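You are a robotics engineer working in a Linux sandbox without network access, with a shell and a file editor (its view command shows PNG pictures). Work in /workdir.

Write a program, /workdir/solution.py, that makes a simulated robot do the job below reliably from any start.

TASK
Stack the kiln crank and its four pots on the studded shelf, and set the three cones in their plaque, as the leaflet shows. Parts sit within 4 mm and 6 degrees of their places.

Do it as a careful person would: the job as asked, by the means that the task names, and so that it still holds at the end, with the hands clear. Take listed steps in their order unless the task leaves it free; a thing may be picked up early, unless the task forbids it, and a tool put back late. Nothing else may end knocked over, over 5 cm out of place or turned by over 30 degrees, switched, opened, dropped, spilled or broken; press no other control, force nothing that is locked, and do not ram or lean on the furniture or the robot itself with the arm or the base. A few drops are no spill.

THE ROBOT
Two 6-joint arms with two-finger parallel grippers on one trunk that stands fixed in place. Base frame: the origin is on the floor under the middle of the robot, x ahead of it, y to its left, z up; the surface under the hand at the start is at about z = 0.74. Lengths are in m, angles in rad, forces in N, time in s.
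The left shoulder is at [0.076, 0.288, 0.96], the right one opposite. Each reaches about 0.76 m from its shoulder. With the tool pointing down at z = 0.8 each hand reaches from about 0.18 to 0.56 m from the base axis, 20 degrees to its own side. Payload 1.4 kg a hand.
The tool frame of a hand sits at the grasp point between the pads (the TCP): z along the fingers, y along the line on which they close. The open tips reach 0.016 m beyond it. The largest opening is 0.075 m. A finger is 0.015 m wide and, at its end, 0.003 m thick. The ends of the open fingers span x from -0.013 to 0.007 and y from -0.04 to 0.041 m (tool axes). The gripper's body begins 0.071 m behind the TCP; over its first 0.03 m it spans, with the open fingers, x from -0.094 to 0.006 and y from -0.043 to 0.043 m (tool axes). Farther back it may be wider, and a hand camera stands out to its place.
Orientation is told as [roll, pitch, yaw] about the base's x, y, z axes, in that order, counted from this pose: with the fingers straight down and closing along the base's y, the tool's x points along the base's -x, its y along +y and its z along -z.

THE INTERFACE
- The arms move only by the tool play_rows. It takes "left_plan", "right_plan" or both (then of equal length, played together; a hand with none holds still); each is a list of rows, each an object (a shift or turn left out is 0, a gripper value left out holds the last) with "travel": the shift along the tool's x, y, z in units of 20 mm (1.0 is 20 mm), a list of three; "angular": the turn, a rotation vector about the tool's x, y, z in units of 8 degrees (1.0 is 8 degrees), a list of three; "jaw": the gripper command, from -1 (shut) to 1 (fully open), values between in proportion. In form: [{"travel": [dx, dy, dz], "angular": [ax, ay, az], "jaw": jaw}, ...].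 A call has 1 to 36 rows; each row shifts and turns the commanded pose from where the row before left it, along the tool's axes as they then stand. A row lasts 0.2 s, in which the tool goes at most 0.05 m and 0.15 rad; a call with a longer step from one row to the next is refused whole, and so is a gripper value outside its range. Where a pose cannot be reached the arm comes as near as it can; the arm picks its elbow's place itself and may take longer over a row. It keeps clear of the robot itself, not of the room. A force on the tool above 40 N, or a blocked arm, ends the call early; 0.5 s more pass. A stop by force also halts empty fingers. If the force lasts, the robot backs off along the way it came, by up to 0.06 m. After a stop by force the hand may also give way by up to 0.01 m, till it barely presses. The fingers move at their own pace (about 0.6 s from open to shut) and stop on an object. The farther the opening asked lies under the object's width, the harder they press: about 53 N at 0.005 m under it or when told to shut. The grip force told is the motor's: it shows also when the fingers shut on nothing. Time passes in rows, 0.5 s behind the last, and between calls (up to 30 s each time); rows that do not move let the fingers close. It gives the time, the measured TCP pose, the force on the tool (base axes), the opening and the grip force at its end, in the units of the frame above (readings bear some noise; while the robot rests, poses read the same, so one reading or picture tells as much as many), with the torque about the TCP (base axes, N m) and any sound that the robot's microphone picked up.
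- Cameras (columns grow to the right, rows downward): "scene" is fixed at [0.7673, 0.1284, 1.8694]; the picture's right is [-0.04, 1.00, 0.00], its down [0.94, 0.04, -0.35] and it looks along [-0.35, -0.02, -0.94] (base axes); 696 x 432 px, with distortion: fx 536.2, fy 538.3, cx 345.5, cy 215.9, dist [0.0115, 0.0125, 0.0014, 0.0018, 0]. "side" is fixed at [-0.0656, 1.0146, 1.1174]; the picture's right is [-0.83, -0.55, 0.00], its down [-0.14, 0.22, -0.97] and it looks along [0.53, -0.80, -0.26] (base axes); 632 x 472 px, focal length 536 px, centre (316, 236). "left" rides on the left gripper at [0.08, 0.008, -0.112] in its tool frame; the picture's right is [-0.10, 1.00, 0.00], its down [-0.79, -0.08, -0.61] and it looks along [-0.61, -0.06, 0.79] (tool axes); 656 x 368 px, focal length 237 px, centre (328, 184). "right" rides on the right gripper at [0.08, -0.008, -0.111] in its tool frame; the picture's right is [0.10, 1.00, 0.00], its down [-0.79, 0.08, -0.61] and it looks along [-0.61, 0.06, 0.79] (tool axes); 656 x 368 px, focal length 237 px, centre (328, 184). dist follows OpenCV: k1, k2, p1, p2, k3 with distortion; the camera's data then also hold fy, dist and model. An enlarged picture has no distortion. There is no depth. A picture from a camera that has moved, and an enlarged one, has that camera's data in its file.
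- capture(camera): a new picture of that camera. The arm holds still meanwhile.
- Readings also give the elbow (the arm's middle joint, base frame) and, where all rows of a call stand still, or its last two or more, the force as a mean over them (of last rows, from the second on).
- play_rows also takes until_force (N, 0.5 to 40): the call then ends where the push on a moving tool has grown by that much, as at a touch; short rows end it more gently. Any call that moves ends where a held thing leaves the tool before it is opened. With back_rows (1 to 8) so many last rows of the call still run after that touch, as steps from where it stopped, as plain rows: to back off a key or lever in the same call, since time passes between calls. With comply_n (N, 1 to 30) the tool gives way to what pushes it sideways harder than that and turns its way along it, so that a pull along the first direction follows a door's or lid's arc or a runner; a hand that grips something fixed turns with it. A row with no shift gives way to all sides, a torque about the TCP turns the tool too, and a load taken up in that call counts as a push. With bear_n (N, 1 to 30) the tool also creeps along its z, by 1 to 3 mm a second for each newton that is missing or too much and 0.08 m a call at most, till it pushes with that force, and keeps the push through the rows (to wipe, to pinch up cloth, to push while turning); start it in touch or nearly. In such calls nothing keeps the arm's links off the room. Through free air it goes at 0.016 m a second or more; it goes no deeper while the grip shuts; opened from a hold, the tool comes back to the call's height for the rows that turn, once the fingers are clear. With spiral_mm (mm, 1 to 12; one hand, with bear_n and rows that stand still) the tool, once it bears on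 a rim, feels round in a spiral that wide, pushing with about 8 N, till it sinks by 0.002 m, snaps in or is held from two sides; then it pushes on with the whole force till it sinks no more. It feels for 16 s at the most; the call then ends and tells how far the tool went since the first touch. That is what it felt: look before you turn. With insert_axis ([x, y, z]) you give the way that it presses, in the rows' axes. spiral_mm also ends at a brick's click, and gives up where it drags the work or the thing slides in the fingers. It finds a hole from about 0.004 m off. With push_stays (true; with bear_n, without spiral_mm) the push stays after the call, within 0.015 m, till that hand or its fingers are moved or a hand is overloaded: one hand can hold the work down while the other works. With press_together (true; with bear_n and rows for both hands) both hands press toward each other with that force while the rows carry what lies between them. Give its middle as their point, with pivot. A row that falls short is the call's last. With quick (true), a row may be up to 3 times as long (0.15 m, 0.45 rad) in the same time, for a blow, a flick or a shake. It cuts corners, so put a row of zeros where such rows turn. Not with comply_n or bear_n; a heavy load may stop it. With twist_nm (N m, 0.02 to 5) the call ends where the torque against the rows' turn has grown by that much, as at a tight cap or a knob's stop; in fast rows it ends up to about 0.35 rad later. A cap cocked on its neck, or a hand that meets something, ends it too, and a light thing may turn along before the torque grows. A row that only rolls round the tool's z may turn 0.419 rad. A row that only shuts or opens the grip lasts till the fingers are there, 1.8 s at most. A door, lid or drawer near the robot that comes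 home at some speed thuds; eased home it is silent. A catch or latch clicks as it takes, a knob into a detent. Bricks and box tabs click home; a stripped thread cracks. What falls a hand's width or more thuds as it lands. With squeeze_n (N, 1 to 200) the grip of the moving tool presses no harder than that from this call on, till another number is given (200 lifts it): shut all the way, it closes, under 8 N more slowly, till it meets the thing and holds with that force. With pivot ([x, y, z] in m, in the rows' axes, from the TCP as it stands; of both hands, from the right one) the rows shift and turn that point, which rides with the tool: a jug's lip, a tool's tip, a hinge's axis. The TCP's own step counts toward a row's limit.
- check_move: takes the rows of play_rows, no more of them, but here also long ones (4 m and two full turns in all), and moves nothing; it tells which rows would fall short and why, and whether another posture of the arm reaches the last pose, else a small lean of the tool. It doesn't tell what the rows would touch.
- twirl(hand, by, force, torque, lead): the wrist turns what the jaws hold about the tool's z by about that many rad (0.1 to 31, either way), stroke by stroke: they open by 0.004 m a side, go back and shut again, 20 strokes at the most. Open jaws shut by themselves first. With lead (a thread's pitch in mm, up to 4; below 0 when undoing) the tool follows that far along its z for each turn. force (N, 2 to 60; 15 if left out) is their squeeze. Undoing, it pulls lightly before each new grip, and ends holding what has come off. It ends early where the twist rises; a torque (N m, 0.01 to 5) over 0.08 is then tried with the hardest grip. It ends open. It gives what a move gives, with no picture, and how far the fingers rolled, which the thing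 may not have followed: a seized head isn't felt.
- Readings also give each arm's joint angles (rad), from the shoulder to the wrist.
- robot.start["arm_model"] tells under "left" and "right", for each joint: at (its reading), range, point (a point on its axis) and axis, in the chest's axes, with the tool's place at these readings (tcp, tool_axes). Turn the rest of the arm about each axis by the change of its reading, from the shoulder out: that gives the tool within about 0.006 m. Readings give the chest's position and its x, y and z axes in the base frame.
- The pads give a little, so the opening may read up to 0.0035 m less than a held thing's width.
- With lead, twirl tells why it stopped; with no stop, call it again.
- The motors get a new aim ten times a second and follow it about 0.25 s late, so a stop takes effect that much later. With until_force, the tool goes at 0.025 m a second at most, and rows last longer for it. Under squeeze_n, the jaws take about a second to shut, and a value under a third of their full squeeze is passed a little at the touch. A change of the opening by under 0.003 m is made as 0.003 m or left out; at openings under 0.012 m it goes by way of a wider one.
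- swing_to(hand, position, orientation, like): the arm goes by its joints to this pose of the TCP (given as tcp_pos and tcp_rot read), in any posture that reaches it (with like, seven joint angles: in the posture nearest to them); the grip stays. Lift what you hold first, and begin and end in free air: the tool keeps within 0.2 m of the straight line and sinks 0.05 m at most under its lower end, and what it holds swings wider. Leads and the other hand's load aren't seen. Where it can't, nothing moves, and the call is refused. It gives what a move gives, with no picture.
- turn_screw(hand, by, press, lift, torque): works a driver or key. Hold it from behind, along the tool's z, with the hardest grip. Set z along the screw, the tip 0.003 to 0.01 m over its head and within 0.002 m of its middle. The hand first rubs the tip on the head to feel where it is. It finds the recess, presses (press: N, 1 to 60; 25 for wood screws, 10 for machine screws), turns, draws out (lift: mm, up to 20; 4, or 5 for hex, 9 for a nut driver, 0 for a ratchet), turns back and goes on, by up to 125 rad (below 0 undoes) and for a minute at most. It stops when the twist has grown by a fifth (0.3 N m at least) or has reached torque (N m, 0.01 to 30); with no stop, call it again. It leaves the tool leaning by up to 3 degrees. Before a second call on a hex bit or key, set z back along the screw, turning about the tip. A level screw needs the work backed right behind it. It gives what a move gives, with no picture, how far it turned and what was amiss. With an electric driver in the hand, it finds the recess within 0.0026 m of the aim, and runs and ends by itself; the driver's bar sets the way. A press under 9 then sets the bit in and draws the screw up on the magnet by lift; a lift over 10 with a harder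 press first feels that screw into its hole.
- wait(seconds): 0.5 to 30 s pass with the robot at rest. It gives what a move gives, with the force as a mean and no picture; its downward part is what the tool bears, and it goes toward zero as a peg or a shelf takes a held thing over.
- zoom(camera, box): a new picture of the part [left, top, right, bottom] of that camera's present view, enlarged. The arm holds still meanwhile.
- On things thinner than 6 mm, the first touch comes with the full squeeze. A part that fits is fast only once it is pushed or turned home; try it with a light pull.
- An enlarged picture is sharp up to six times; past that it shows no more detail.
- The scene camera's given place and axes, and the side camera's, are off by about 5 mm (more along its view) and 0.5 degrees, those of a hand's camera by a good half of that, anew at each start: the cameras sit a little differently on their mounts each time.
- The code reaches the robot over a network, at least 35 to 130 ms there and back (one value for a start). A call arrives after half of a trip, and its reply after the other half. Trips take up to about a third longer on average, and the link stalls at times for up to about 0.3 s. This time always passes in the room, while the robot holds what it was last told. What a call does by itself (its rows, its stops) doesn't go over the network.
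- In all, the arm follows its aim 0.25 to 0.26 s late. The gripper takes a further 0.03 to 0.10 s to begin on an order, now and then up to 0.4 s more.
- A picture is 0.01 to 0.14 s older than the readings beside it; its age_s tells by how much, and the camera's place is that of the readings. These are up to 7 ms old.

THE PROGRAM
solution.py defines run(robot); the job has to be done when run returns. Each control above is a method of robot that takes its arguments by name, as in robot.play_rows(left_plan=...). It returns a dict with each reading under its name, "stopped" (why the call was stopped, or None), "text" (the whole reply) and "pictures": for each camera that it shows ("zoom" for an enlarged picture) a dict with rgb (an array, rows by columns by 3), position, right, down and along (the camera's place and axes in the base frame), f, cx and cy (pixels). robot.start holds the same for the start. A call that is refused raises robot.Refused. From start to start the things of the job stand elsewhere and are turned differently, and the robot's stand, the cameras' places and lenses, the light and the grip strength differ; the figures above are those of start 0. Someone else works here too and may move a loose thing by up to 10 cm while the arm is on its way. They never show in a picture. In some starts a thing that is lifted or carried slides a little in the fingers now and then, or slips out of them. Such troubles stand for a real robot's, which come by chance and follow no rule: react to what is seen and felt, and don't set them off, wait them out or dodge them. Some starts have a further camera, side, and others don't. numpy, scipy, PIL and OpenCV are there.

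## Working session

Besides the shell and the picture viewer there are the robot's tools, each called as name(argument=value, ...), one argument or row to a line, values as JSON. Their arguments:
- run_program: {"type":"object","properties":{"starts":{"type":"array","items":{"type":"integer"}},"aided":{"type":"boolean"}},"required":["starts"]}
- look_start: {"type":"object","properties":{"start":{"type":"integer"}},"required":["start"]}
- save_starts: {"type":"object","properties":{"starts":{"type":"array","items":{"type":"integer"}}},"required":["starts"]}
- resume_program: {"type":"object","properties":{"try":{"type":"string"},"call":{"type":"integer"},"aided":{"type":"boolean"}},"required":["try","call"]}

Start 0 reads:
time: 0.0
left_tcp_pos: [0.3236, 0.0793, 0.9588]
left_tcp_rot: [-0.003, 0.0, -0.002]
left_force: [0.4, 0.2, -0.7]
left_wrist_torque: [0.01, 0.04, -0.03]
left_width: 0.0749
left_finger_force: 0.0
left_joint angles: [0.621, 0.414, 0.0, 1.41, 1.318, 1.567, 0.618]
left_elbow: [0.1619, 0.2269, 1.2018]
right_tcp_pos: [0.3548, -0.1737, 0.9576]
right_tcp_rot: [0.005, 0.0, 0.0]
right_force: [0.8, 0.3, -0.2]
right_wrist_torque: [0.04, 0.0, 0.0]
right_width: 0.0749
right_finger_force: 0.0
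right_joint angles: [0.354, 0.344, 0.0, 1.51, 1.286, 1.567, 0.354]
right_elbow: [0.1619, -0.262, 1.209]
chest position: [-0.0, -0.0001, 0.9598]
chest axes: [[1.0, 0.0, 0.0], [0.0, 1.0, 0.0], [0.0, 0.0, 1.0]]
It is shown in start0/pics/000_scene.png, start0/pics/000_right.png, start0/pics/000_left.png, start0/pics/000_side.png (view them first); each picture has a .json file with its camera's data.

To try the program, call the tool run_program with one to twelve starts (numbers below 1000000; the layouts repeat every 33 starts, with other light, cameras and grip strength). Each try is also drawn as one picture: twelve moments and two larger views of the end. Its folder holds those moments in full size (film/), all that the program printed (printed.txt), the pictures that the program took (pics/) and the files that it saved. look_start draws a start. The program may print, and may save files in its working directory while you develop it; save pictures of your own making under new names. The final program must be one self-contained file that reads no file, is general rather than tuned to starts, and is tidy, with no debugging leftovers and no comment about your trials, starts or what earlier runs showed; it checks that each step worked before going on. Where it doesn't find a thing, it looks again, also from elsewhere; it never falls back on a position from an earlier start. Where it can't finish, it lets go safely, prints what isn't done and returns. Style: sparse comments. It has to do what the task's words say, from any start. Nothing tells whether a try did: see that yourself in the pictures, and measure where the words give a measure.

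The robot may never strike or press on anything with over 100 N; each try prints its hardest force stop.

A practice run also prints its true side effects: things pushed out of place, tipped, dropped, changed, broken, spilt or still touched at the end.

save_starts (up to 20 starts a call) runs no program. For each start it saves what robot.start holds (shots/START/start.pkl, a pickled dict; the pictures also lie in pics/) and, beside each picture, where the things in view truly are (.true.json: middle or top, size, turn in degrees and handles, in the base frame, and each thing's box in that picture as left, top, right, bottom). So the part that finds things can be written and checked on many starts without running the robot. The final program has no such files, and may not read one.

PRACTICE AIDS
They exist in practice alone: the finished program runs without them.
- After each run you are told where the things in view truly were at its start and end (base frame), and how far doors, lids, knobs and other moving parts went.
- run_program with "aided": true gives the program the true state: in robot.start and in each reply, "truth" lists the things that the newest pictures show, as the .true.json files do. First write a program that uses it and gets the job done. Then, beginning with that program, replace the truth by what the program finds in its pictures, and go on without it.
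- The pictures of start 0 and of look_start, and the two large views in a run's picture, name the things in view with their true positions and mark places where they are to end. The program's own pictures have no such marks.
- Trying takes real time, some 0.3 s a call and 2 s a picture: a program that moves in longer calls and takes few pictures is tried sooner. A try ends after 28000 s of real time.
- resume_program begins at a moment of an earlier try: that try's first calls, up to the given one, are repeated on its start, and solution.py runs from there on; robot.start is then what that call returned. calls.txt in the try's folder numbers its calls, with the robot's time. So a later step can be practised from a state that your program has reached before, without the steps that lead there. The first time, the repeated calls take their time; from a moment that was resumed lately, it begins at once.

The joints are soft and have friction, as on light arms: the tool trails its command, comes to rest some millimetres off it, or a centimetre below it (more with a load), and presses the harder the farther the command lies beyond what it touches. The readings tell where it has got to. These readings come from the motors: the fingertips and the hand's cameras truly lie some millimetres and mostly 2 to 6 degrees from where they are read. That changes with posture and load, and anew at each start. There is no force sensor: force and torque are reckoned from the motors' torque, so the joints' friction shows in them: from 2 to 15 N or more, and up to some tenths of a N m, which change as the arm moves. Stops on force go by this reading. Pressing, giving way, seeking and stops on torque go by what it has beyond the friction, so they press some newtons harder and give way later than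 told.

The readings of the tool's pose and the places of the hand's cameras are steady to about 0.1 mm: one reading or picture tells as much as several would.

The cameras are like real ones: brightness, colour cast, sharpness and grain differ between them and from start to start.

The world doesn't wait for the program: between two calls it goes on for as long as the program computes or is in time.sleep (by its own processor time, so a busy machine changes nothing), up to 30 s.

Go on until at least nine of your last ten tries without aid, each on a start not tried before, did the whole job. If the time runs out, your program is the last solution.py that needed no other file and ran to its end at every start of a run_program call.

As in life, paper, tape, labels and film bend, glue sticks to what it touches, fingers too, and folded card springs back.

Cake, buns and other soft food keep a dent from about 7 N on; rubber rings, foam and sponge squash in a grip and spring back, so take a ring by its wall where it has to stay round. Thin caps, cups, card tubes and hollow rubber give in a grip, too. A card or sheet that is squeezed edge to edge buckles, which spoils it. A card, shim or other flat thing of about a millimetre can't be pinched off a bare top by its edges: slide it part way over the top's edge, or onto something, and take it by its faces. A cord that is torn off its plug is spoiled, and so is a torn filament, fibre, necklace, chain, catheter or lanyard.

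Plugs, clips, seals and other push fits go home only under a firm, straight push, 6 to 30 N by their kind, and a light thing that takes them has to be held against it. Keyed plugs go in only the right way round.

```bash
cd /workdir; ls -laR . | head -50; cat start0/pics/*.json; nproc; free -g; python3 -c "import numpy, scipy, cv2, PIL; print(numpy.__version__, scipy.__version__, cv2.__version__, PIL.__version__)"; python3 --version
```

```text
.:
total 16
drwxr-xr-x  4 agent agent 4096 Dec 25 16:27 .
drwxr-xr-x 22 root  root  4096 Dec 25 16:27 ..
drwxr-xr-x  2 agent agent 4096 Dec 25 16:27 pics
drwxr-xr-x  3 agent agent 4096 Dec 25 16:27 start0

./pics:
total 8
drwxr-xr-x 2 agent agent 4096 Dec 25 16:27 .
drwxr-xr-x 4 agent agent 4096 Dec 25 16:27 ..

./start0:
total 12
drwxr-xr-x 3 agent agent 4096 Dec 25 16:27 .
drwxr-xr-x 4 agent agent 4096 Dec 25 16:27 ..
drwxr-xr-x 2 agent agent 4096 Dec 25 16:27 pics

./start0/pics:
total 1760
drwxr-xr-x 2 agent agent   4096 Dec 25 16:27 .
drwxr-xr-x 3 agent agent   4096 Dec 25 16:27 ..
-rw-r--r-- 1 agent agent    199 Jan  1  1970 000_left.json
-rw-r--r-- 1 agent agent 395691 Jan  1  1970 000_left.png
-rw-r--r-- 1 agent agent    198 Jan  1  1970 000_right.json
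-rw-r--r-- 1 agent agent 425671 Jan  1  1970 000_right.png
-rw-r--r-- 1 agent agent    274 Jan  1  1970 000_scene.json
-rw-r--r-- 1 agent agent 469140 Jan  1  1970 000_scene.png
-rw-r--r-- 1 agent agent    200 Jan  1  1970 000_side.json
-rw-r--r-- 1 agent agent 480927 Jan  1  1970 000_side.png
{"position": [0.2434, 0.0876, 1.0707], "right": [0.1001, 0.995, -0.0067], "down": [0.7879, -0.0752, 0.6113], "along": [0.6076, -0.0665, -0.7914], "f": 237.3, "cx": 328.0, "cy": 184.0, "age_s": 0.026}{"position": [0.2742, -0.1819, 1.0692], "right": [-0.0969, 0.9953, 0.0016], "down": [0.7874, 0.0756, 0.6117], "along": [0.6088, 0.0605, -0.791], "f": 237.3, "cx": 328.0, "cy": 184.0, "age_s": 0.048}{"position": [0.7673, 0.1284, 1.8694], "right": [-0.0444, 0.999, 0.0], "down": [0.9356, 0.0415, -0.3506], "along": [-0.3502, -0.0156, -0.9365], "f": 536.2, "cx": 345.5, "cy": 215.9, "fy": 538.3, "dist": [0.0115, 0.0125, 0.0014, 0.0018, 0], "model": "radial", "age_s": 0.033}{"position": [-0.0656, 1.0146, 1.1174], "right": [-0.8326, -0.5538, 0.0], "down": [-0.1444, 0.2171, -0.9654], "along": [0.5347, -0.8039, -0.2607], "f": 535.6, "cx": 316.0, "cy": 236.0, "age_s": 0.035}2
               total        used        free      shared  buff/cache   available
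Mem:               3           0           3           0           0           3
Swap:              0           0           0
2.3.5 1.16.1 4.12.0 12.3.0
Python 3.13.15
```

View /workdir/start0/pics/000_scene.png

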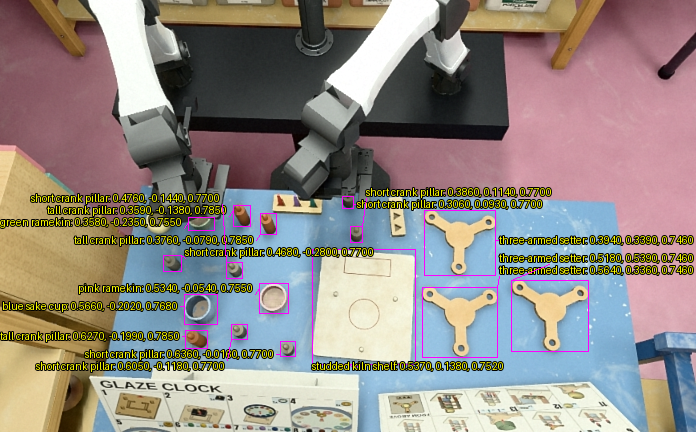

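View /workdir/start0/pics/000_right.png

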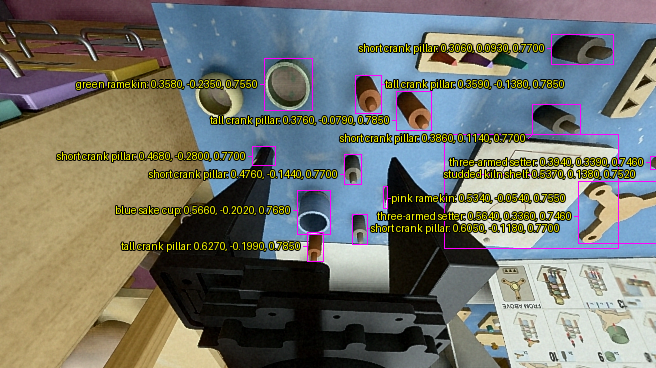

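View /workdir/start0/pics/000_left.png

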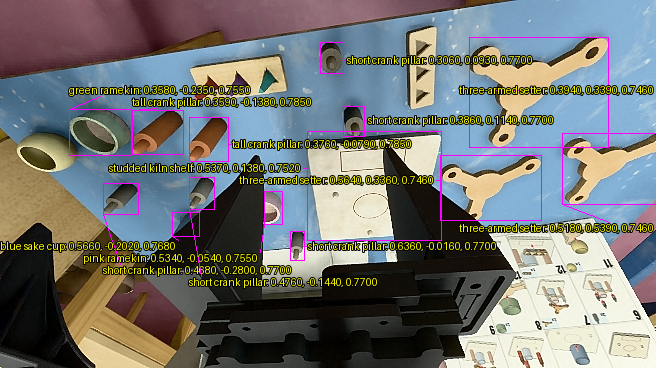

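View /workdir/start0/pics/000_side.png

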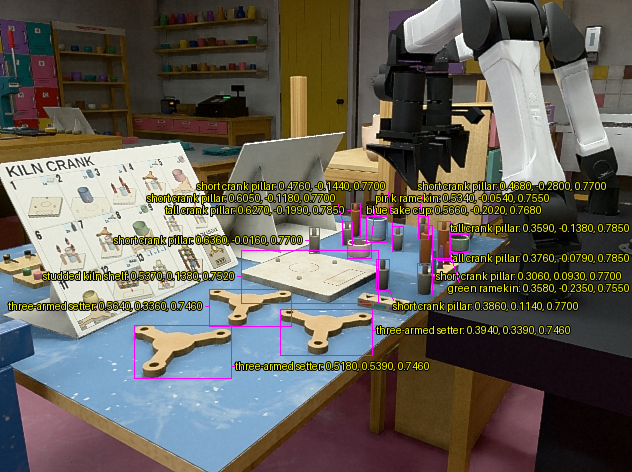

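save_starts(
  starts=[0,1,2,3,4,5,6,7,8,9,10,11,12,13,14,15,16,17,18,19],
)

```text
shots/0: start.pkl, pics/000_scene.true.json, pics/000_right.true.json, pics/000_left.true.json, pics/000_side.true.json
shots/1: start.pkl, pics/000_scene.true.json, pics/000_right.true.json, pics/000_left.true.json, pics/000_side.true.json
shots/2: start.pkl, pics/000_scene.true.json, pics/000_right.true.json, pics/000_left.true.json, pics/000_side.true.json
shots/3: start.pkl, pics/000_scene.true.json, pics/000_right.true.json, pics/000_left.true.json, pics/000_side.true.json
shots/4: start.pkl, pics/000_scene.true.json, pics/000_right.true.json, pics/000_left.true.json, pics/000_side.true.json
shots/5: start.pkl, pics/000_scene.true.json, pics/000_right.true.json, pics/000_left.true.json, pics/000_side.true.json
shots/6: start.pkl, pics/000_scene.true.json, pics/000_right.true.json, pics/000_left.true.json, pics/000_side.true.json
shots/7: start.pkl, pics/000_scene.true.json, pics/000_right.true.json, pics/000_left.true.json, pics/000_side.true.json
shots/8: start.pkl, pics/000_scene.true.json, pics/000_right.true.json, pics/000_left.true.json, pics/000_side.true.json
shots/9: start.pkl, pics/000_scene.true.json, pics/000_right.true.json, pics/000_left.true.json, pics/000_side.true.json
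shots/10: start.pkl, pics/000_scene.true.json, pics/000_right.true.json, pics/000_left.true.json, pics/000_side.true.json
shots/11: start.pkl, pics/000_scene.true.json, pics/000_right.true.json, pics/000_left.true.json, pics/000_side.true.json
shots/12: start.pkl, pics/000_scene.true.json, pics/000_right.true.json, pics/000_left.true.json, pics/000_side.true.json
shots/13: start.pkl, pics/000_scene.true.json, pics/000_right.true.json, pics/000_left.true.json, pics/000_side.true.json
shots/14: start.pkl, pics/000_scene.true.json, pics/000_right.true.json, pics/000_left.true.json, pics/000_side.true.json
shots/15: start.pkl, pics/000_scene.true.json, pics/000_right.true.json, pics/000_left.true.json, pics/000_side.true.json
shots/16: start.pkl, pics/000_scene.true.json, pics/000_right.true.json, pics/000_left.true.json, pics/000_side.true.json
shots/17: start.pkl, pics/000_scene.true.json, pics/000_right.true.json, pics/000_left.true.json, pics/000_side.true.json
shots/18: start.pkl, pics/000_scene.true.json, pics/000_right.true.json, pics/000_left.true.json, pics/000_side.true.json
shots/19: start.pkl, pics/000_scene.true.json, pics/000_right.true.json, pics/000_left.true.json, pics/000_side.true.json
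```

save_starts(
  starts=[20,21,22,23,24,25,26,27,28,29,30,31,32],
)

```text
shots/20: start.pkl, pics/000_scene.true.json, pics/000_right.true.json, pics/000_left.true.json, pics/000_side.true.json
shots/21: start.pkl, pics/000_scene.true.json, pics/000_right.true.json, pics/000_left.true.json, pics/000_side.true.json
shots/22: start.pkl, pics/000_scene.true.json, pics/000_right.true.json, pics/000_left.true.json, pics/000_side.true.json
shots/23: start.pkl, pics/000_scene.true.json, pics/000_right.true.json, pics/000_left.true.json, pics/000_side.true.json
shots/24: start.pkl, pics/000_scene.true.json, pics/000_right.true.json, pics/000_left.true.json, pics/000_side.true.json
shots/25: start.pkl, pics/000_scene.true.json, pics/000_right.true.json, pics/000_left.true.json, pics/000_side.true.json
shots/26: start.pkl, pics/000_scene.true.json, pics/000_right.true.json, pics/000_left.true.json, pics/000_side.true.json
shots/27: start.pkl, pics/000_scene.true.json, pics/000_right.true.json, pics/000_left.true.json, pics/000_side.true.json
shots/28: start.pkl, pics/000_scene.true.json, pics/000_right.true.json, pics/000_left.true.json, pics/000_side.true.json
shots/29: start.pkl, pics/000_scene.true.json, pics/000_right.true.json, pics/000_left.true.json, pics/000_side.true.json
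shots/30: start.pkl, pics/000_scene.true.json, pics/000_right.true.json, pics/000_left.true.json, pics/000_side.true.json
shots/31: start.pkl, pics/000_scene.true.json, pics/000_right.true.json, pics/000_left.true.json, pics/000_side.true.json
shots/32: start.pkl, pics/000_scene.true.json, pics/000_right.true.json, pics/000_left.true.json, pics/000_side.true.json
```

```bash
cd /workdir; ls -R shots/0; for f in shots/0/pics/*.true.json; do echo $f; cat $f; echo; done; python3 -c "
import pickle
s=pickle.load(open('shots/0/start.pkl','rb'))
for k,v in s.items():
    if k=='pictures':
        for c,p in v.items():
            print(c,{kk:(vv.shape if kk=='rgb' else vv) for kk,vv in p.items()})
    else: print(k,':',v)
"
```

```text
shots/0:
pics
start.pkl

shots/0/pics:
000_left.json
000_left.png
000_left.true.json
000_right.json
000_right.png
000_right.true.json
000_scene.json
000_scene.png
000_scene.true.json
000_side.json
000_side.png
000_side.true.json
shots/0/pics/000_left.true.json
{"time_s": 0.0, "things": [{"name": "studded kiln shelf", "centre": [0.537, 0.138, 0.752], "size": [0.2, 0.226, 0.024], "yaw": -92.0, "tilt": 0, "foot_top_z": [0.74, 0.764], "box": [307, 131, 441, 240]}, {"name": "blue sake cup", "centre": [0.566, -0.202, 0.768], "size": [0.054, 0.052, 0.056], "yaw": -83.0, "tilt": 0, "foot_top_z": [0.74, 0.796], "box": [172, 212, 199, 236]}, {"name": "tall crank pillar", "centre": [0.627, -0.199, 0.785], "size": [0.025, 0.025, 0.09], "yaw": 36.0, "tilt": 0, "foot_top_z": [0.74, 0.83]}, {"name": "tall crank pillar", "centre": [0.376, -0.079, 0.785], "size": [0.025, 0.025, 0.09], "yaw": 167.0, "tilt": 0, "foot_top_z": [0.74, 0.83], "box": [189, 117, 228, 161]}, {"name": "tall crank pillar", "centre": [0.359, -0.138, 0.785], "size": [0.025, 0.025, 0.09], "yaw":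 -26.0, "tilt": 0, "foot_top_z": [0.74, 0.83], "box": [132, 110, 183, 154]}, {"name": "three-armed setter", "centre": [0.394, 0.339, 0.746], "size": [0.155, 0.138, 0.012], "yaw": -93.0, "tilt": 0, "foot_top_z": [0.74, 0.752], "box": [469, 37, 608, 147]}, {"name": "pink ramekin", "centre": [0.534, -0.054, 0.755], "size": [0.056, 0.054, 0.03], "yaw": -32.0, "tilt": 0, "foot_top_z": [0.74, 0.77], "box": [264, 191, 282, 224]}, {"name": "short crank pillar", "centre": [0.306, 0.093, 0.77], "size": [0.025, 0.025, 0.06], "yaw": 108.0, "tilt": 0, "foot_top_z": [0.74, 0.8], "box": [320, 42, 343, 73]}, {"name": "short crank pillar", "centre": [0.636, -0.016, 0.77], "size": [0.025, 0.025, 0.06], "yaw": 157.0, "tilt": 0, "foot_top_z": [0.74, 0.8], "box": [290, 231, 304, 260]}, {"name": "short crank pillar", "centre": [0.468, -0.28, 0.77], "size": [0.025, 0.025, 0.06], "yaw": -80.0, "tilt": 0, "foot_top_z": [0.74, 0.8], "box": [103, 183, 138, 214]}, {"name": "three-armed setter", "centre": [0.564, 0.336, 0.746], "size": [0.155, 0.138, 0.012], "yaw": -90.0, "tilt": 0, "foot_top_z": [0.74, 0.752], "box": [440, 155, 541, 220]}, {"name": "green ramekin", "centre": [0.358, -0.235, 0.755], "size": [0.056, 0.054, 0.03], "yaw": -145.0, "tilt": 0, "foot_top_z": [0.74, 0.77], "box": [69, 109, 131, 155]}, {"name": "short crank pillar", "centre": [0.476, -0.144, 0.77], "size": [0.025, 0.025, 0.06], "yaw": -18.0, "tilt": 0, "foot_top_z": [0.74, 0.8], "box": [189, 177, 214, 209]}, {"name": "short crank pillar", "centre": [0.386, 0.114, 0.77], "size": [0.025, 0.025, 0.06], "yaw": -47.0, "tilt": 0, "foot_top_z": [0.74, 0.8], "box": [343, 106, 364, 136]}, {"name": "short crank pillar", "centre": [0.605, -0.118, 0.77], "size": [0.025, 0.025, 0.06], "yaw": -39.0, "tilt": 0, "foot_top_z": [0.74, 0.8]},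 {"name": "three-armed setter", "centre": [0.518, 0.539, 0.746], "size": [0.155, 0.138, 0.012], "yaw": 27.0, "tilt": 0, "foot_top_z": [0.74, 0.752], "box": [562, 133, 656, 204]}]}
shots/0/pics/000_right.true.json
{"time_s": 0.0, "things": [{"name": "studded kiln shelf", "centre": [0.537, 0.138, 0.752], "size": [0.2, 0.226, 0.024], "yaw": -92.0, "tilt": 0, "foot_top_z": [0.74, 0.764], "box": [444, 134, 618, 248]}, {"name": "blue sake cup", "centre": [0.566, -0.202, 0.768], "size": [0.054, 0.052, 0.056], "yaw": -83.0, "tilt": 0, "foot_top_z": [0.74, 0.796], "box": [297, 190, 330, 234]}, {"name": "tall crank pillar", "centre": [0.627, -0.199, 0.785], "size": [0.025, 0.025, 0.09], "yaw": 36.0, "tilt": 0, "foot_top_z": [0.74, 0.83], "box": [307, 232, 323, 261]}, {"name": "tall crank pillar", "centre": [0.376, -0.079, 0.785], "size": [0.025, 0.025, 0.09], "yaw": 167.0, "tilt": 0, "foot_top_z": [0.74, 0.83], "box": [396, 91, 431, 130]}, {"name": "tall crank pillar", "centre": [0.359, -0.138, 0.785], "size": [0.025, 0.025, 0.09], "yaw": -26.0, "tilt": 0, "foot_top_z": [0.74, 0.83], "box": [355, 75, 381, 113]}, {"name": "three-armed setter", "centre": [0.394, 0.339, 0.746], "size": [0.155, 0.138, 0.012], "yaw": -93.0, "tilt": 0, "foot_top_z": [0.74, 0.752], "box": [650, 156, 656, 169]}, {"name": "pink ramekin", "centre": [0.534, -0.054, 0.755], "size": [0.056, 0.054, 0.03], "yaw": -32.0, "tilt": 0, "foot_top_z": [0.74, 0.77], "box": [383, 186, 387, 208]}, {"name": "short crank pillar", "centre": [0.306, 0.093, 0.77], "size": [0.025, 0.025, 0.06], "yaw": 108.0, "tilt": 0, "foot_top_z": [0.74, 0.8], "box": [551, 34, 613, 64]}, {"name": "short crank pillar", "centre": [0.636, -0.016, 0.77], "size": [0.025, 0.025, 0.06], "yaw": 157.0, "tilt": 0, "foot_top_z": [0.74, 0.8]}, {"name": "short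 crank pillar", "centre": [0.468, -0.28, 0.77], "size": [0.025, 0.025, 0.06], "yaw": -80.0, "tilt": 0, "foot_top_z": [0.74, 0.8], "box": [252, 146, 275, 165]}, {"name": "three-armed setter", "centre": [0.564, 0.336, 0.746], "size": [0.155, 0.138, 0.012], "yaw": -90.0, "tilt": 0, "foot_top_z": [0.74, 0.752], "box": [578, 181, 656, 243]}, {"name": "green ramekin", "centre": [0.358, -0.235, 0.755], "size": [0.056, 0.054, 0.03], "yaw": -145.0, "tilt": 0, "foot_top_z": [0.74, 0.77], "box": [264, 58, 312, 110]}, {"name": "short crank pillar", "centre": [0.476, -0.144, 0.77], "size": [0.025, 0.025, 0.06], "yaw": -18.0, "tilt": 0, "foot_top_z": [0.74, 0.8], "box": [344, 154, 361, 184]}, {"name": "short crank pillar", "centre": [0.386, 0.114, 0.77], "size": [0.025, 0.025, 0.06], "yaw": -47.0, "tilt": 0, "foot_top_z": [0.74, 0.8], "box": [532, 104, 580, 134]}, {"name": "short crank pillar", "centre": [0.605, -0.118, 0.77], "size": [0.025, 0.025, 0.06], "yaw": -39.0, "tilt": 0, "foot_top_z": [0.74, 0.8], "box": [352, 214, 367, 244]}, {"name": "three-armed setter", "centre": [0.518, 0.539, 0.746], "size": [0.155, 0.138, 0.012], "yaw": 27.0, "tilt": 0, "foot_top_z": [0.74, 0.752]}]}
shots/0/pics/000_scene.true.json
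{"time_s": 0.0, "things": [{"name": "studded kiln shelf", "centre": [0.537, 0.138, 0.752], "size": [0.2, 0.226, 0.024], "yaw": -92.0, "tilt": 0, "foot_top_z": [0.74, 0.764], "box": [312, 249, 415, 364]}, {"name": "blue sake cup", "centre": [0.566, -0.202, 0.768], "size": [0.054, 0.052, 0.056], "yaw": -83.0, "tilt": 0, "foot_top_z": [0.74, 0.796], "box": [184, 294, 217, 324]}, {"name": "tall crank pillar", "centre": [0.627, -0.199, 0.785], "size": [0.025, 0.025, 0.09], "yaw": 36.0, "tilt": 0, "foot_top_z": [0.74, 0.83], "box": [185, 330, 207, 348]}, {"name": "tall crank pillar", "centre": [0.376, -0.079, 0.785], "size": [0.025, 0.025, 0.09], "yaw": 167.0, "tilt": 0, "foot_top_z": [0.74, 0.83], "box": [260, 213, 276, 234]}, {"name": "tall crank pillar", "centre": [0.359, -0.138, 0.785], "size": [0.025, 0.025, 0.09], "yaw": -26.0, "tilt": 0, "foot_top_z": [0.74, 0.83], "box": [233, 205, 250, 226]}, {"name": "three-armed setter", "centre": [0.394, 0.339, 0.746], "size": [0.155, 0.138, 0.012], "yaw": -93.0, "tilt": 0, "foot_top_z": [0.74, 0.752], "box": [424, 210, 495, 275]}, {"name": "pink ramekin", "centre": [0.534, -0.054, 0.755], "size": [0.056, 0.054, 0.03], "yaw": -32.0, "tilt": 0, "foot_top_z": [0.74, 0.77], "box": [259, 283, 288, 313]}, {"name": "short crank pillar", "centre": [0.306, 0.093, 0.77], "size": [0.025, 0.025, 0.06], "yaw": 108.0, "tilt": 0, "foot_top_z": [0.74, 0.8], "box": [342, 196, 353, 208]}, {"name": "short crank pillar", "centre": [0.636, -0.016, 0.77], "size": [0.025, 0.025, 0.06], "yaw": 157.0, "tilt": 0, "foot_top_z": [0.74, 0.8], "box": [280, 341, 295, 356]}, {"name": "short crank pillar", "centre": [0.468, -0.28, 0.77], "size": [0.025, 0.025, 0.06], "yaw": -80.0, "tilt": 0, "foot_top_z": [0.74, 0.8], "box": [163, 255, 181, 271]}, {"name": "three-armed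 setter", "centre": [0.564, 0.336, 0.746], "size": [0.155, 0.138, 0.012], "yaw": -90.0, "tilt": 0, "foot_top_z": [0.74, 0.752], "box": [422, 287, 497, 357]}, {"name": "green ramekin", "centre": [0.358, -0.235, 0.755], "size": [0.056, 0.054, 0.03], "yaw": -145.0, "tilt": 0, "foot_top_z": [0.74, 0.77], "box": [188, 217, 214, 230]}, {"name": "short crank pillar", "centre": [0.476, -0.144, 0.77], "size": [0.025, 0.025, 0.06], "yaw": -18.0, "tilt": 0, "foot_top_z": [0.74, 0.8], "box": [226, 262, 242, 278]}, {"name": "short crank pillar", "centre": [0.386, 0.114, 0.77], "size": [0.025, 0.025, 0.06], "yaw": -47.0, "tilt": 0, "foot_top_z": [0.74, 0.8], "box": [350, 226, 362, 242]}, {"name": "short crank pillar", "centre": [0.605, -0.118, 0.77], "size": [0.025, 0.025, 0.06], "yaw": -39.0, "tilt": 0, "foot_top_z": [0.74, 0.8], "box": [231, 324, 247, 339]}, {"name": "three-armed setter", "centre": [0.518, 0.539, 0.746], "size": [0.155, 0.138, 0.012], "yaw": 27.0, "tilt": 0, "foot_top_z": [0.74, 0.752], "box": [511, 280, 588, 351]}]}
shots/0/pics/000_side.true.json
{"time_s": 0.0, "things": [{"name": "studded kiln shelf", "centre": [0.537, 0.138, 0.752], "size": [0.2, 0.226, 0.024], "yaw": -92.0, "tilt": 0, "foot_top_z": [0.74, 0.764], "box": [241, 250, 378, 303]}, {"name": "blue sake cup", "centre": [0.566, -0.202, 0.768], "size": [0.054, 0.052, 0.056], "yaw": -83.0, "tilt": 0, "foot_top_z": [0.74, 0.796], "box": [366, 216, 387, 242]}, {"name": "tall crank pillar", "centre": [0.627, -0.199, 0.785], "size": [0.025, 0.025, 0.09], "yaw": 36.0, "tilt": 0, "foot_top_z": [0.74, 0.83], "box": [351, 203, 360, 237]}, {"name": "tall crank pillar", "centre": [0.376, -0.079, 0.785], "size": [0.025, 0.025, 0.09], "yaw": 167.0, "tilt": 0, "foot_top_z": [0.74, 0.83], "box": [419, 225, 432, 265]},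 {"name": "tall crank pillar", "centre": [0.359, -0.138, 0.785], "size": [0.025, 0.025, 0.09], "yaw": -26.0, "tilt": 0, "foot_top_z": [0.74, 0.83], "box": [437, 221, 450, 260]}, {"name": "three-armed setter", "centre": [0.394, 0.339, 0.746], "size": [0.155, 0.138, 0.012], "yaw": -93.0, "tilt": 0, "foot_top_z": [0.74, 0.752], "box": [280, 309, 372, 355]}, {"name": "pink ramekin", "centre": [0.534, -0.054, 0.755], "size": [0.056, 0.054, 0.03], "yaw": -32.0, "tilt": 0, "foot_top_z": [0.74, 0.77], "box": [347, 239, 371, 258]}, {"name": "short crank pillar", "centre": [0.306, 0.093, 0.77], "size": [0.025, 0.025, 0.06], "yaw": 108.0, "tilt": 0, "foot_top_z": [0.74, 0.8], "box": [417, 263, 432, 295]}, {"name": "short crank pillar", "centre": [0.636, -0.016, 0.77], "size": [0.025, 0.025, 0.06], "yaw": 157.0, "tilt": 0, "foot_top_z": [0.74, 0.8], "box": [309, 227, 319, 253]}, {"name": "short crank pillar", "centre": [0.468, -0.28, 0.77], "size": [0.025, 0.025, 0.06], "yaw": -80.0, "tilt": 0, "foot_top_z": [0.74, 0.8], "box": [418, 216, 428, 239]}, {"name": "three-armed setter", "centre": [0.564, 0.336, 0.746], "size": [0.155, 0.138, 0.012], "yaw": -90.0, "tilt": 0, "foot_top_z": [0.74, 0.752], "box": [209, 289, 291, 326]}, {"name": "green ramekin", "centre": [0.358, -0.235, 0.755], "size": [0.056, 0.054, 0.03], "yaw": -145.0, "tilt": 0, "foot_top_z": [0.74, 0.77], "box": [449, 234, 469, 252]}, {"name": "short crank pillar", "centre": [0.476, -0.144, 0.77], "size": [0.025, 0.025, 0.06], "yaw": -18.0, "tilt": 0, "foot_top_z": [0.74, 0.8], "box": [392, 226, 403, 251]}, {"name": "short crank pillar", "centre": [0.386, 0.114, 0.77], "size": [0.025, 0.025, 0.06], "yaw": -47.0, "tilt": 0, "foot_top_z": [0.74, 0.8], "box": [376, 259, 389, 290]}, {"name": "short crank pillar", "centre": [0.605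, -0.118, 0.77], "size": [0.025, 0.025, 0.06], "yaw": -39.0, "tilt": 0, "foot_top_z": [0.74, 0.8], "box": [342, 221, 352, 245]}, {"name": "three-armed setter", "centre": [0.518, 0.539, 0.746], "size": [0.155, 0.138, 0.012], "yaw": 27.0, "tilt": 0, "foot_top_z": [0.74, 0.752], "box": [134, 325, 231, 378]}]}
stopped : None
text : time: 0.0
left_tcp_pos: [0.3236, 0.0793, 0.9588]
left_tcp_rot: [-0.003, 0.0, -0.002]
left_force: [0.4, 0.2, -0.7]
left_wrist_torque: [0.01, 0.04, -0.03]
left_width: 0.0749
left_finger_force: 0.0
left_joint angles: [0.621, 0.414, 0.0, 1.41, 1.318, 1.567, 0.618]
left_elbow: [0.1619, 0.2269, 1.2018]
right_tcp_pos: [0.3548, -0.1737, 0.9576]
right_tcp_rot: [0.005, 0.0, 0.0]
right_force: [0.8, 0.3, -0.2]
right_wrist_torque: [0.04, 0.0, 0.0]
right_width: 0.0749
right_finger_force: 0.0
right_joint angles: [0.354, 0.344, 0.0, 1.51, 1.286, 1.567, 0.354]
right_elbow: [0.1619, -0.262, 1.209]
chest position: [-0.0, -0.0001, 0.9598]
chest axes: [[1.0, 0.0, 0.0], [0.0, 1.0, 0.0], [0.0, 0.0, 1.0]]
time : 0.0
left_tcp_pos : [0.3236, 0.0793, 0.9588]
left_tcp_rot : [-0.003, 0.0, -0.002]
left_force : [0.4, 0.2, -0.7]
left_wrist_torque : [0.01, 0.04, -0.03]
left_width : 0.0749
left_finger_force : 0.0
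left_joint angles : [0.621, 0.414, 0.0, 1.41, 1.318, 1.567, 0.618]
left_elbow : [0.1619, 0.2269, 1.2018]
right_tcp_pos : [0.3548, -0.1737, 0.9576]
right_tcp_rot : [0.005, 0.0, 0.0]
right_force : [0.8, 0.3, -0.2]
right_wrist_torque : [0.04, 0.0, 0.0]
right_width : 0.0749
right_finger_force : 0.0
right_joint angles : [0.354, 0.344, 0.0, 1.51, 1.286, 1.567, 0.354]
right_elbow : [0.1619, -0.262, 1.209]
chest position : [-0.0, -0.0001, 0.9598]
chest axes : [[1.0, 0.0, 0.0], [0.0, 1.0, 0.0], [0.0, 0.0, 1.0]]
scene {'position': array([0.7673, 0.1284, 1.8694]), 'right': array([-0.0444,  0.999 ,  0.    ]), 'down': array([ 0.9356,  0.0415, -0.3506]), 'along': array([-0.3502, -0.0156, -0.9365]), 'f': 536.2, 'cx': 345.5, 'cy': 215.9, 'fy': 538.3, 'dist': array([0.0115, 0.0125, 0.0014, 0.0018, 0.    ]), 'model': 'radial', 'age_s': 0.033, 'rgb': (432, 696, 3)}
right {'position': array([ 0.2742, -0.1819,  1.0692]), 'right': array([-0.0969,  0.9953,  0.0016]), 'down': array([0.7874, 0.0756, 0.6117]), 'along': array([ 0.6088,  0.0605, -0.791 ]), 'f': 237.3, 'cx': 328.0, 'cy': 184.0, 'age_s': 0.048, 'rgb': (368, 656, 3)}
left {'position': array([0.2434, 0.0876, 1.0707]), 'right': array([ 0.1001,  0.995 , -0.0067]), 'down': array([ 0.7879, -0.0752,  0.6113]), 'along': array([ 0.6076, -0.0665, -0.7914]), 'f': 237.3, 'cx': 328.0, 'cy': 184.0, 'age_s': 0.026, 'rgb': (368, 656, 3)}
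side {'position': array([-0.0656,  1.0146,  1.1174]), 'right': array([-0.8326, -0.5538,  0.    ]), 'down': array([-0.1444,  0.2171, -0.9654]), 'along': array([ 0.5347, -0.8039, -0.2607]), 'f': 535.6, 'cx': 316.0, 'cy': 236.0, 'age_s': 0.035, 'rgb': (472, 632, 3)}
arm_model : {'left': {'at': [0.62099, 0.41294, 0.0, 1.40953, 1.31737, 1.56765, 0.61854], 'range': [[-2.58309, 3.01942], [-1.53589, 2.05949], [0.0, 0.0], [0.03491, 3.05433], [-1.53589, 1.53589], [0.03491, 3.10669], [-2.05949, 2.05949]], 'point': [[0.06, 0.3, -0.0409], [0.0763, 0.2883, 0.0], [0.0763, 0.2883, 0.0], [0.1624, 0.2267, 0.2418], [0.3676, 0.08, 0.2389], [0.3998, 0.0569, 0.165], [0.3677, 0.0798, 0.1296]], 'axis': [[0.0, 0.0, -1.0], [0.5818, 0.8133, 0.0], [0.0, 0.0, 0.0], [0.5818, 0.8133, 0.0], [0.5818, 0.8133, 0.0], [0.8133, -0.5818, 0.0018], [0.0004, 0.0036, 1.0]], 'slides': [False, False, False, False, False, False, False], 'tcp': [0.3236, 0.0794, -0.0014], 'tool_axes': [[-1.0, 0.0024, 0.0004], [0.0024, 1.0, -0.0036], [-0.0004, -0.0036, -1.0]]}, 'right': {'at': [0.35465, 0.34383, 0.0, 1.50884, 1.28666, 1.56661, 0.35483], 'range': [[-2.58309, 3.01942], [-1.53589, 2.05949], [0.0, 0.0], [0.03491, 3.05433], [-1.53589, 1.53589], [0.03491, 3.10669], [-2.05949, 2.05949]], 'point': [[0.06, -0.3, -0.0409], [0.0787, -0.293, 0.0], [0.0787, -0.293, 0.0], [0.1622, -0.2621, 0.2485], [0.3986, -0.1746, 0.238], [0.4358, -0.1609, 0.1641], [0.3987, -0.1744, 0.1287]], 'axis': [[0.0, 0.0, 1.0], [-0.3472, 0.9378, 0.0], [0.0, 0.0, 0.0], [-0.3472, 0.9378, 0.0], [-0.3472, 0.9378, 0.0], [-0.9378, -0.3472, -0.0021], [0.0005, 0.0047, -1.0]], 'slides': [False, False, False, False, False, False, False], 'tcp': [0.3548, -0.1738, -0.0023], 'tool_axes': [[-1.0, 0.0003, -0.0005], [0.0003, 1.0, 0.0047], [0.0005, 0.0047, -1.0]]}}
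```

```bash
cd /workdir; mkdir -p tmp; cat > montage.py <<'E'
import sys, cv2, numpy as np
def montage(files, out, cols=3, scale=1.0, labels=None):
    ims=[cv2.imread(f) for f in files]
    h=max(i.shape[0] for i in ims); w=max(i.shape[1] for i in ims)
    rows=(len(ims)+cols-1)//cols
    M=np.zeros((rows*h,cols*w,3),np.uint8)
    for k,i in enumerate(ims):
        i=i.copy()
        cv2.putText(i,(labels[k] if labels else files[k][-28:]),(3,14),cv2.FONT_HERSHEY_SIMPLEX,0.45,(0,255,255),1)
        M[(k//cols)*h:(k//cols)*h+i.shape[0],(k%cols)*w:(k%cols)*w+i.shape[1]]=i
    if scale!=1: M=cv2.resize(M,None,fx=scale,fy=scale,interpolation=cv2.INTER_AREA if scale<1 else cv2.INTER_CUBIC)
    cv2.imwrite(out,M)
if __name__=='__main__':
    montage(sys.argv[4:],sys.argv[1],int(sys.argv[2]),float(sys.argv[3]))
E
python3 montage.py tmp/m1.png 3 1 $(for i in 0 1 2 3 4 5 6 7 8 9 10 11; do echo shots/$i/pics/000_scene.png; done)
python3 montage.py tmp/m2.png 3 1 $(for i in 12 13 14 15 16 17 18 19 20 21 22 23; do echo shots/$i/pics/000_scene.png; done)
python3 montage.py tmp/m3.png 3 1 $(for i in 24 25 26 27 28 29 30 31 32; do echo shots/$i/pics/000_scene.png; done)
```

```text
(no output)
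```

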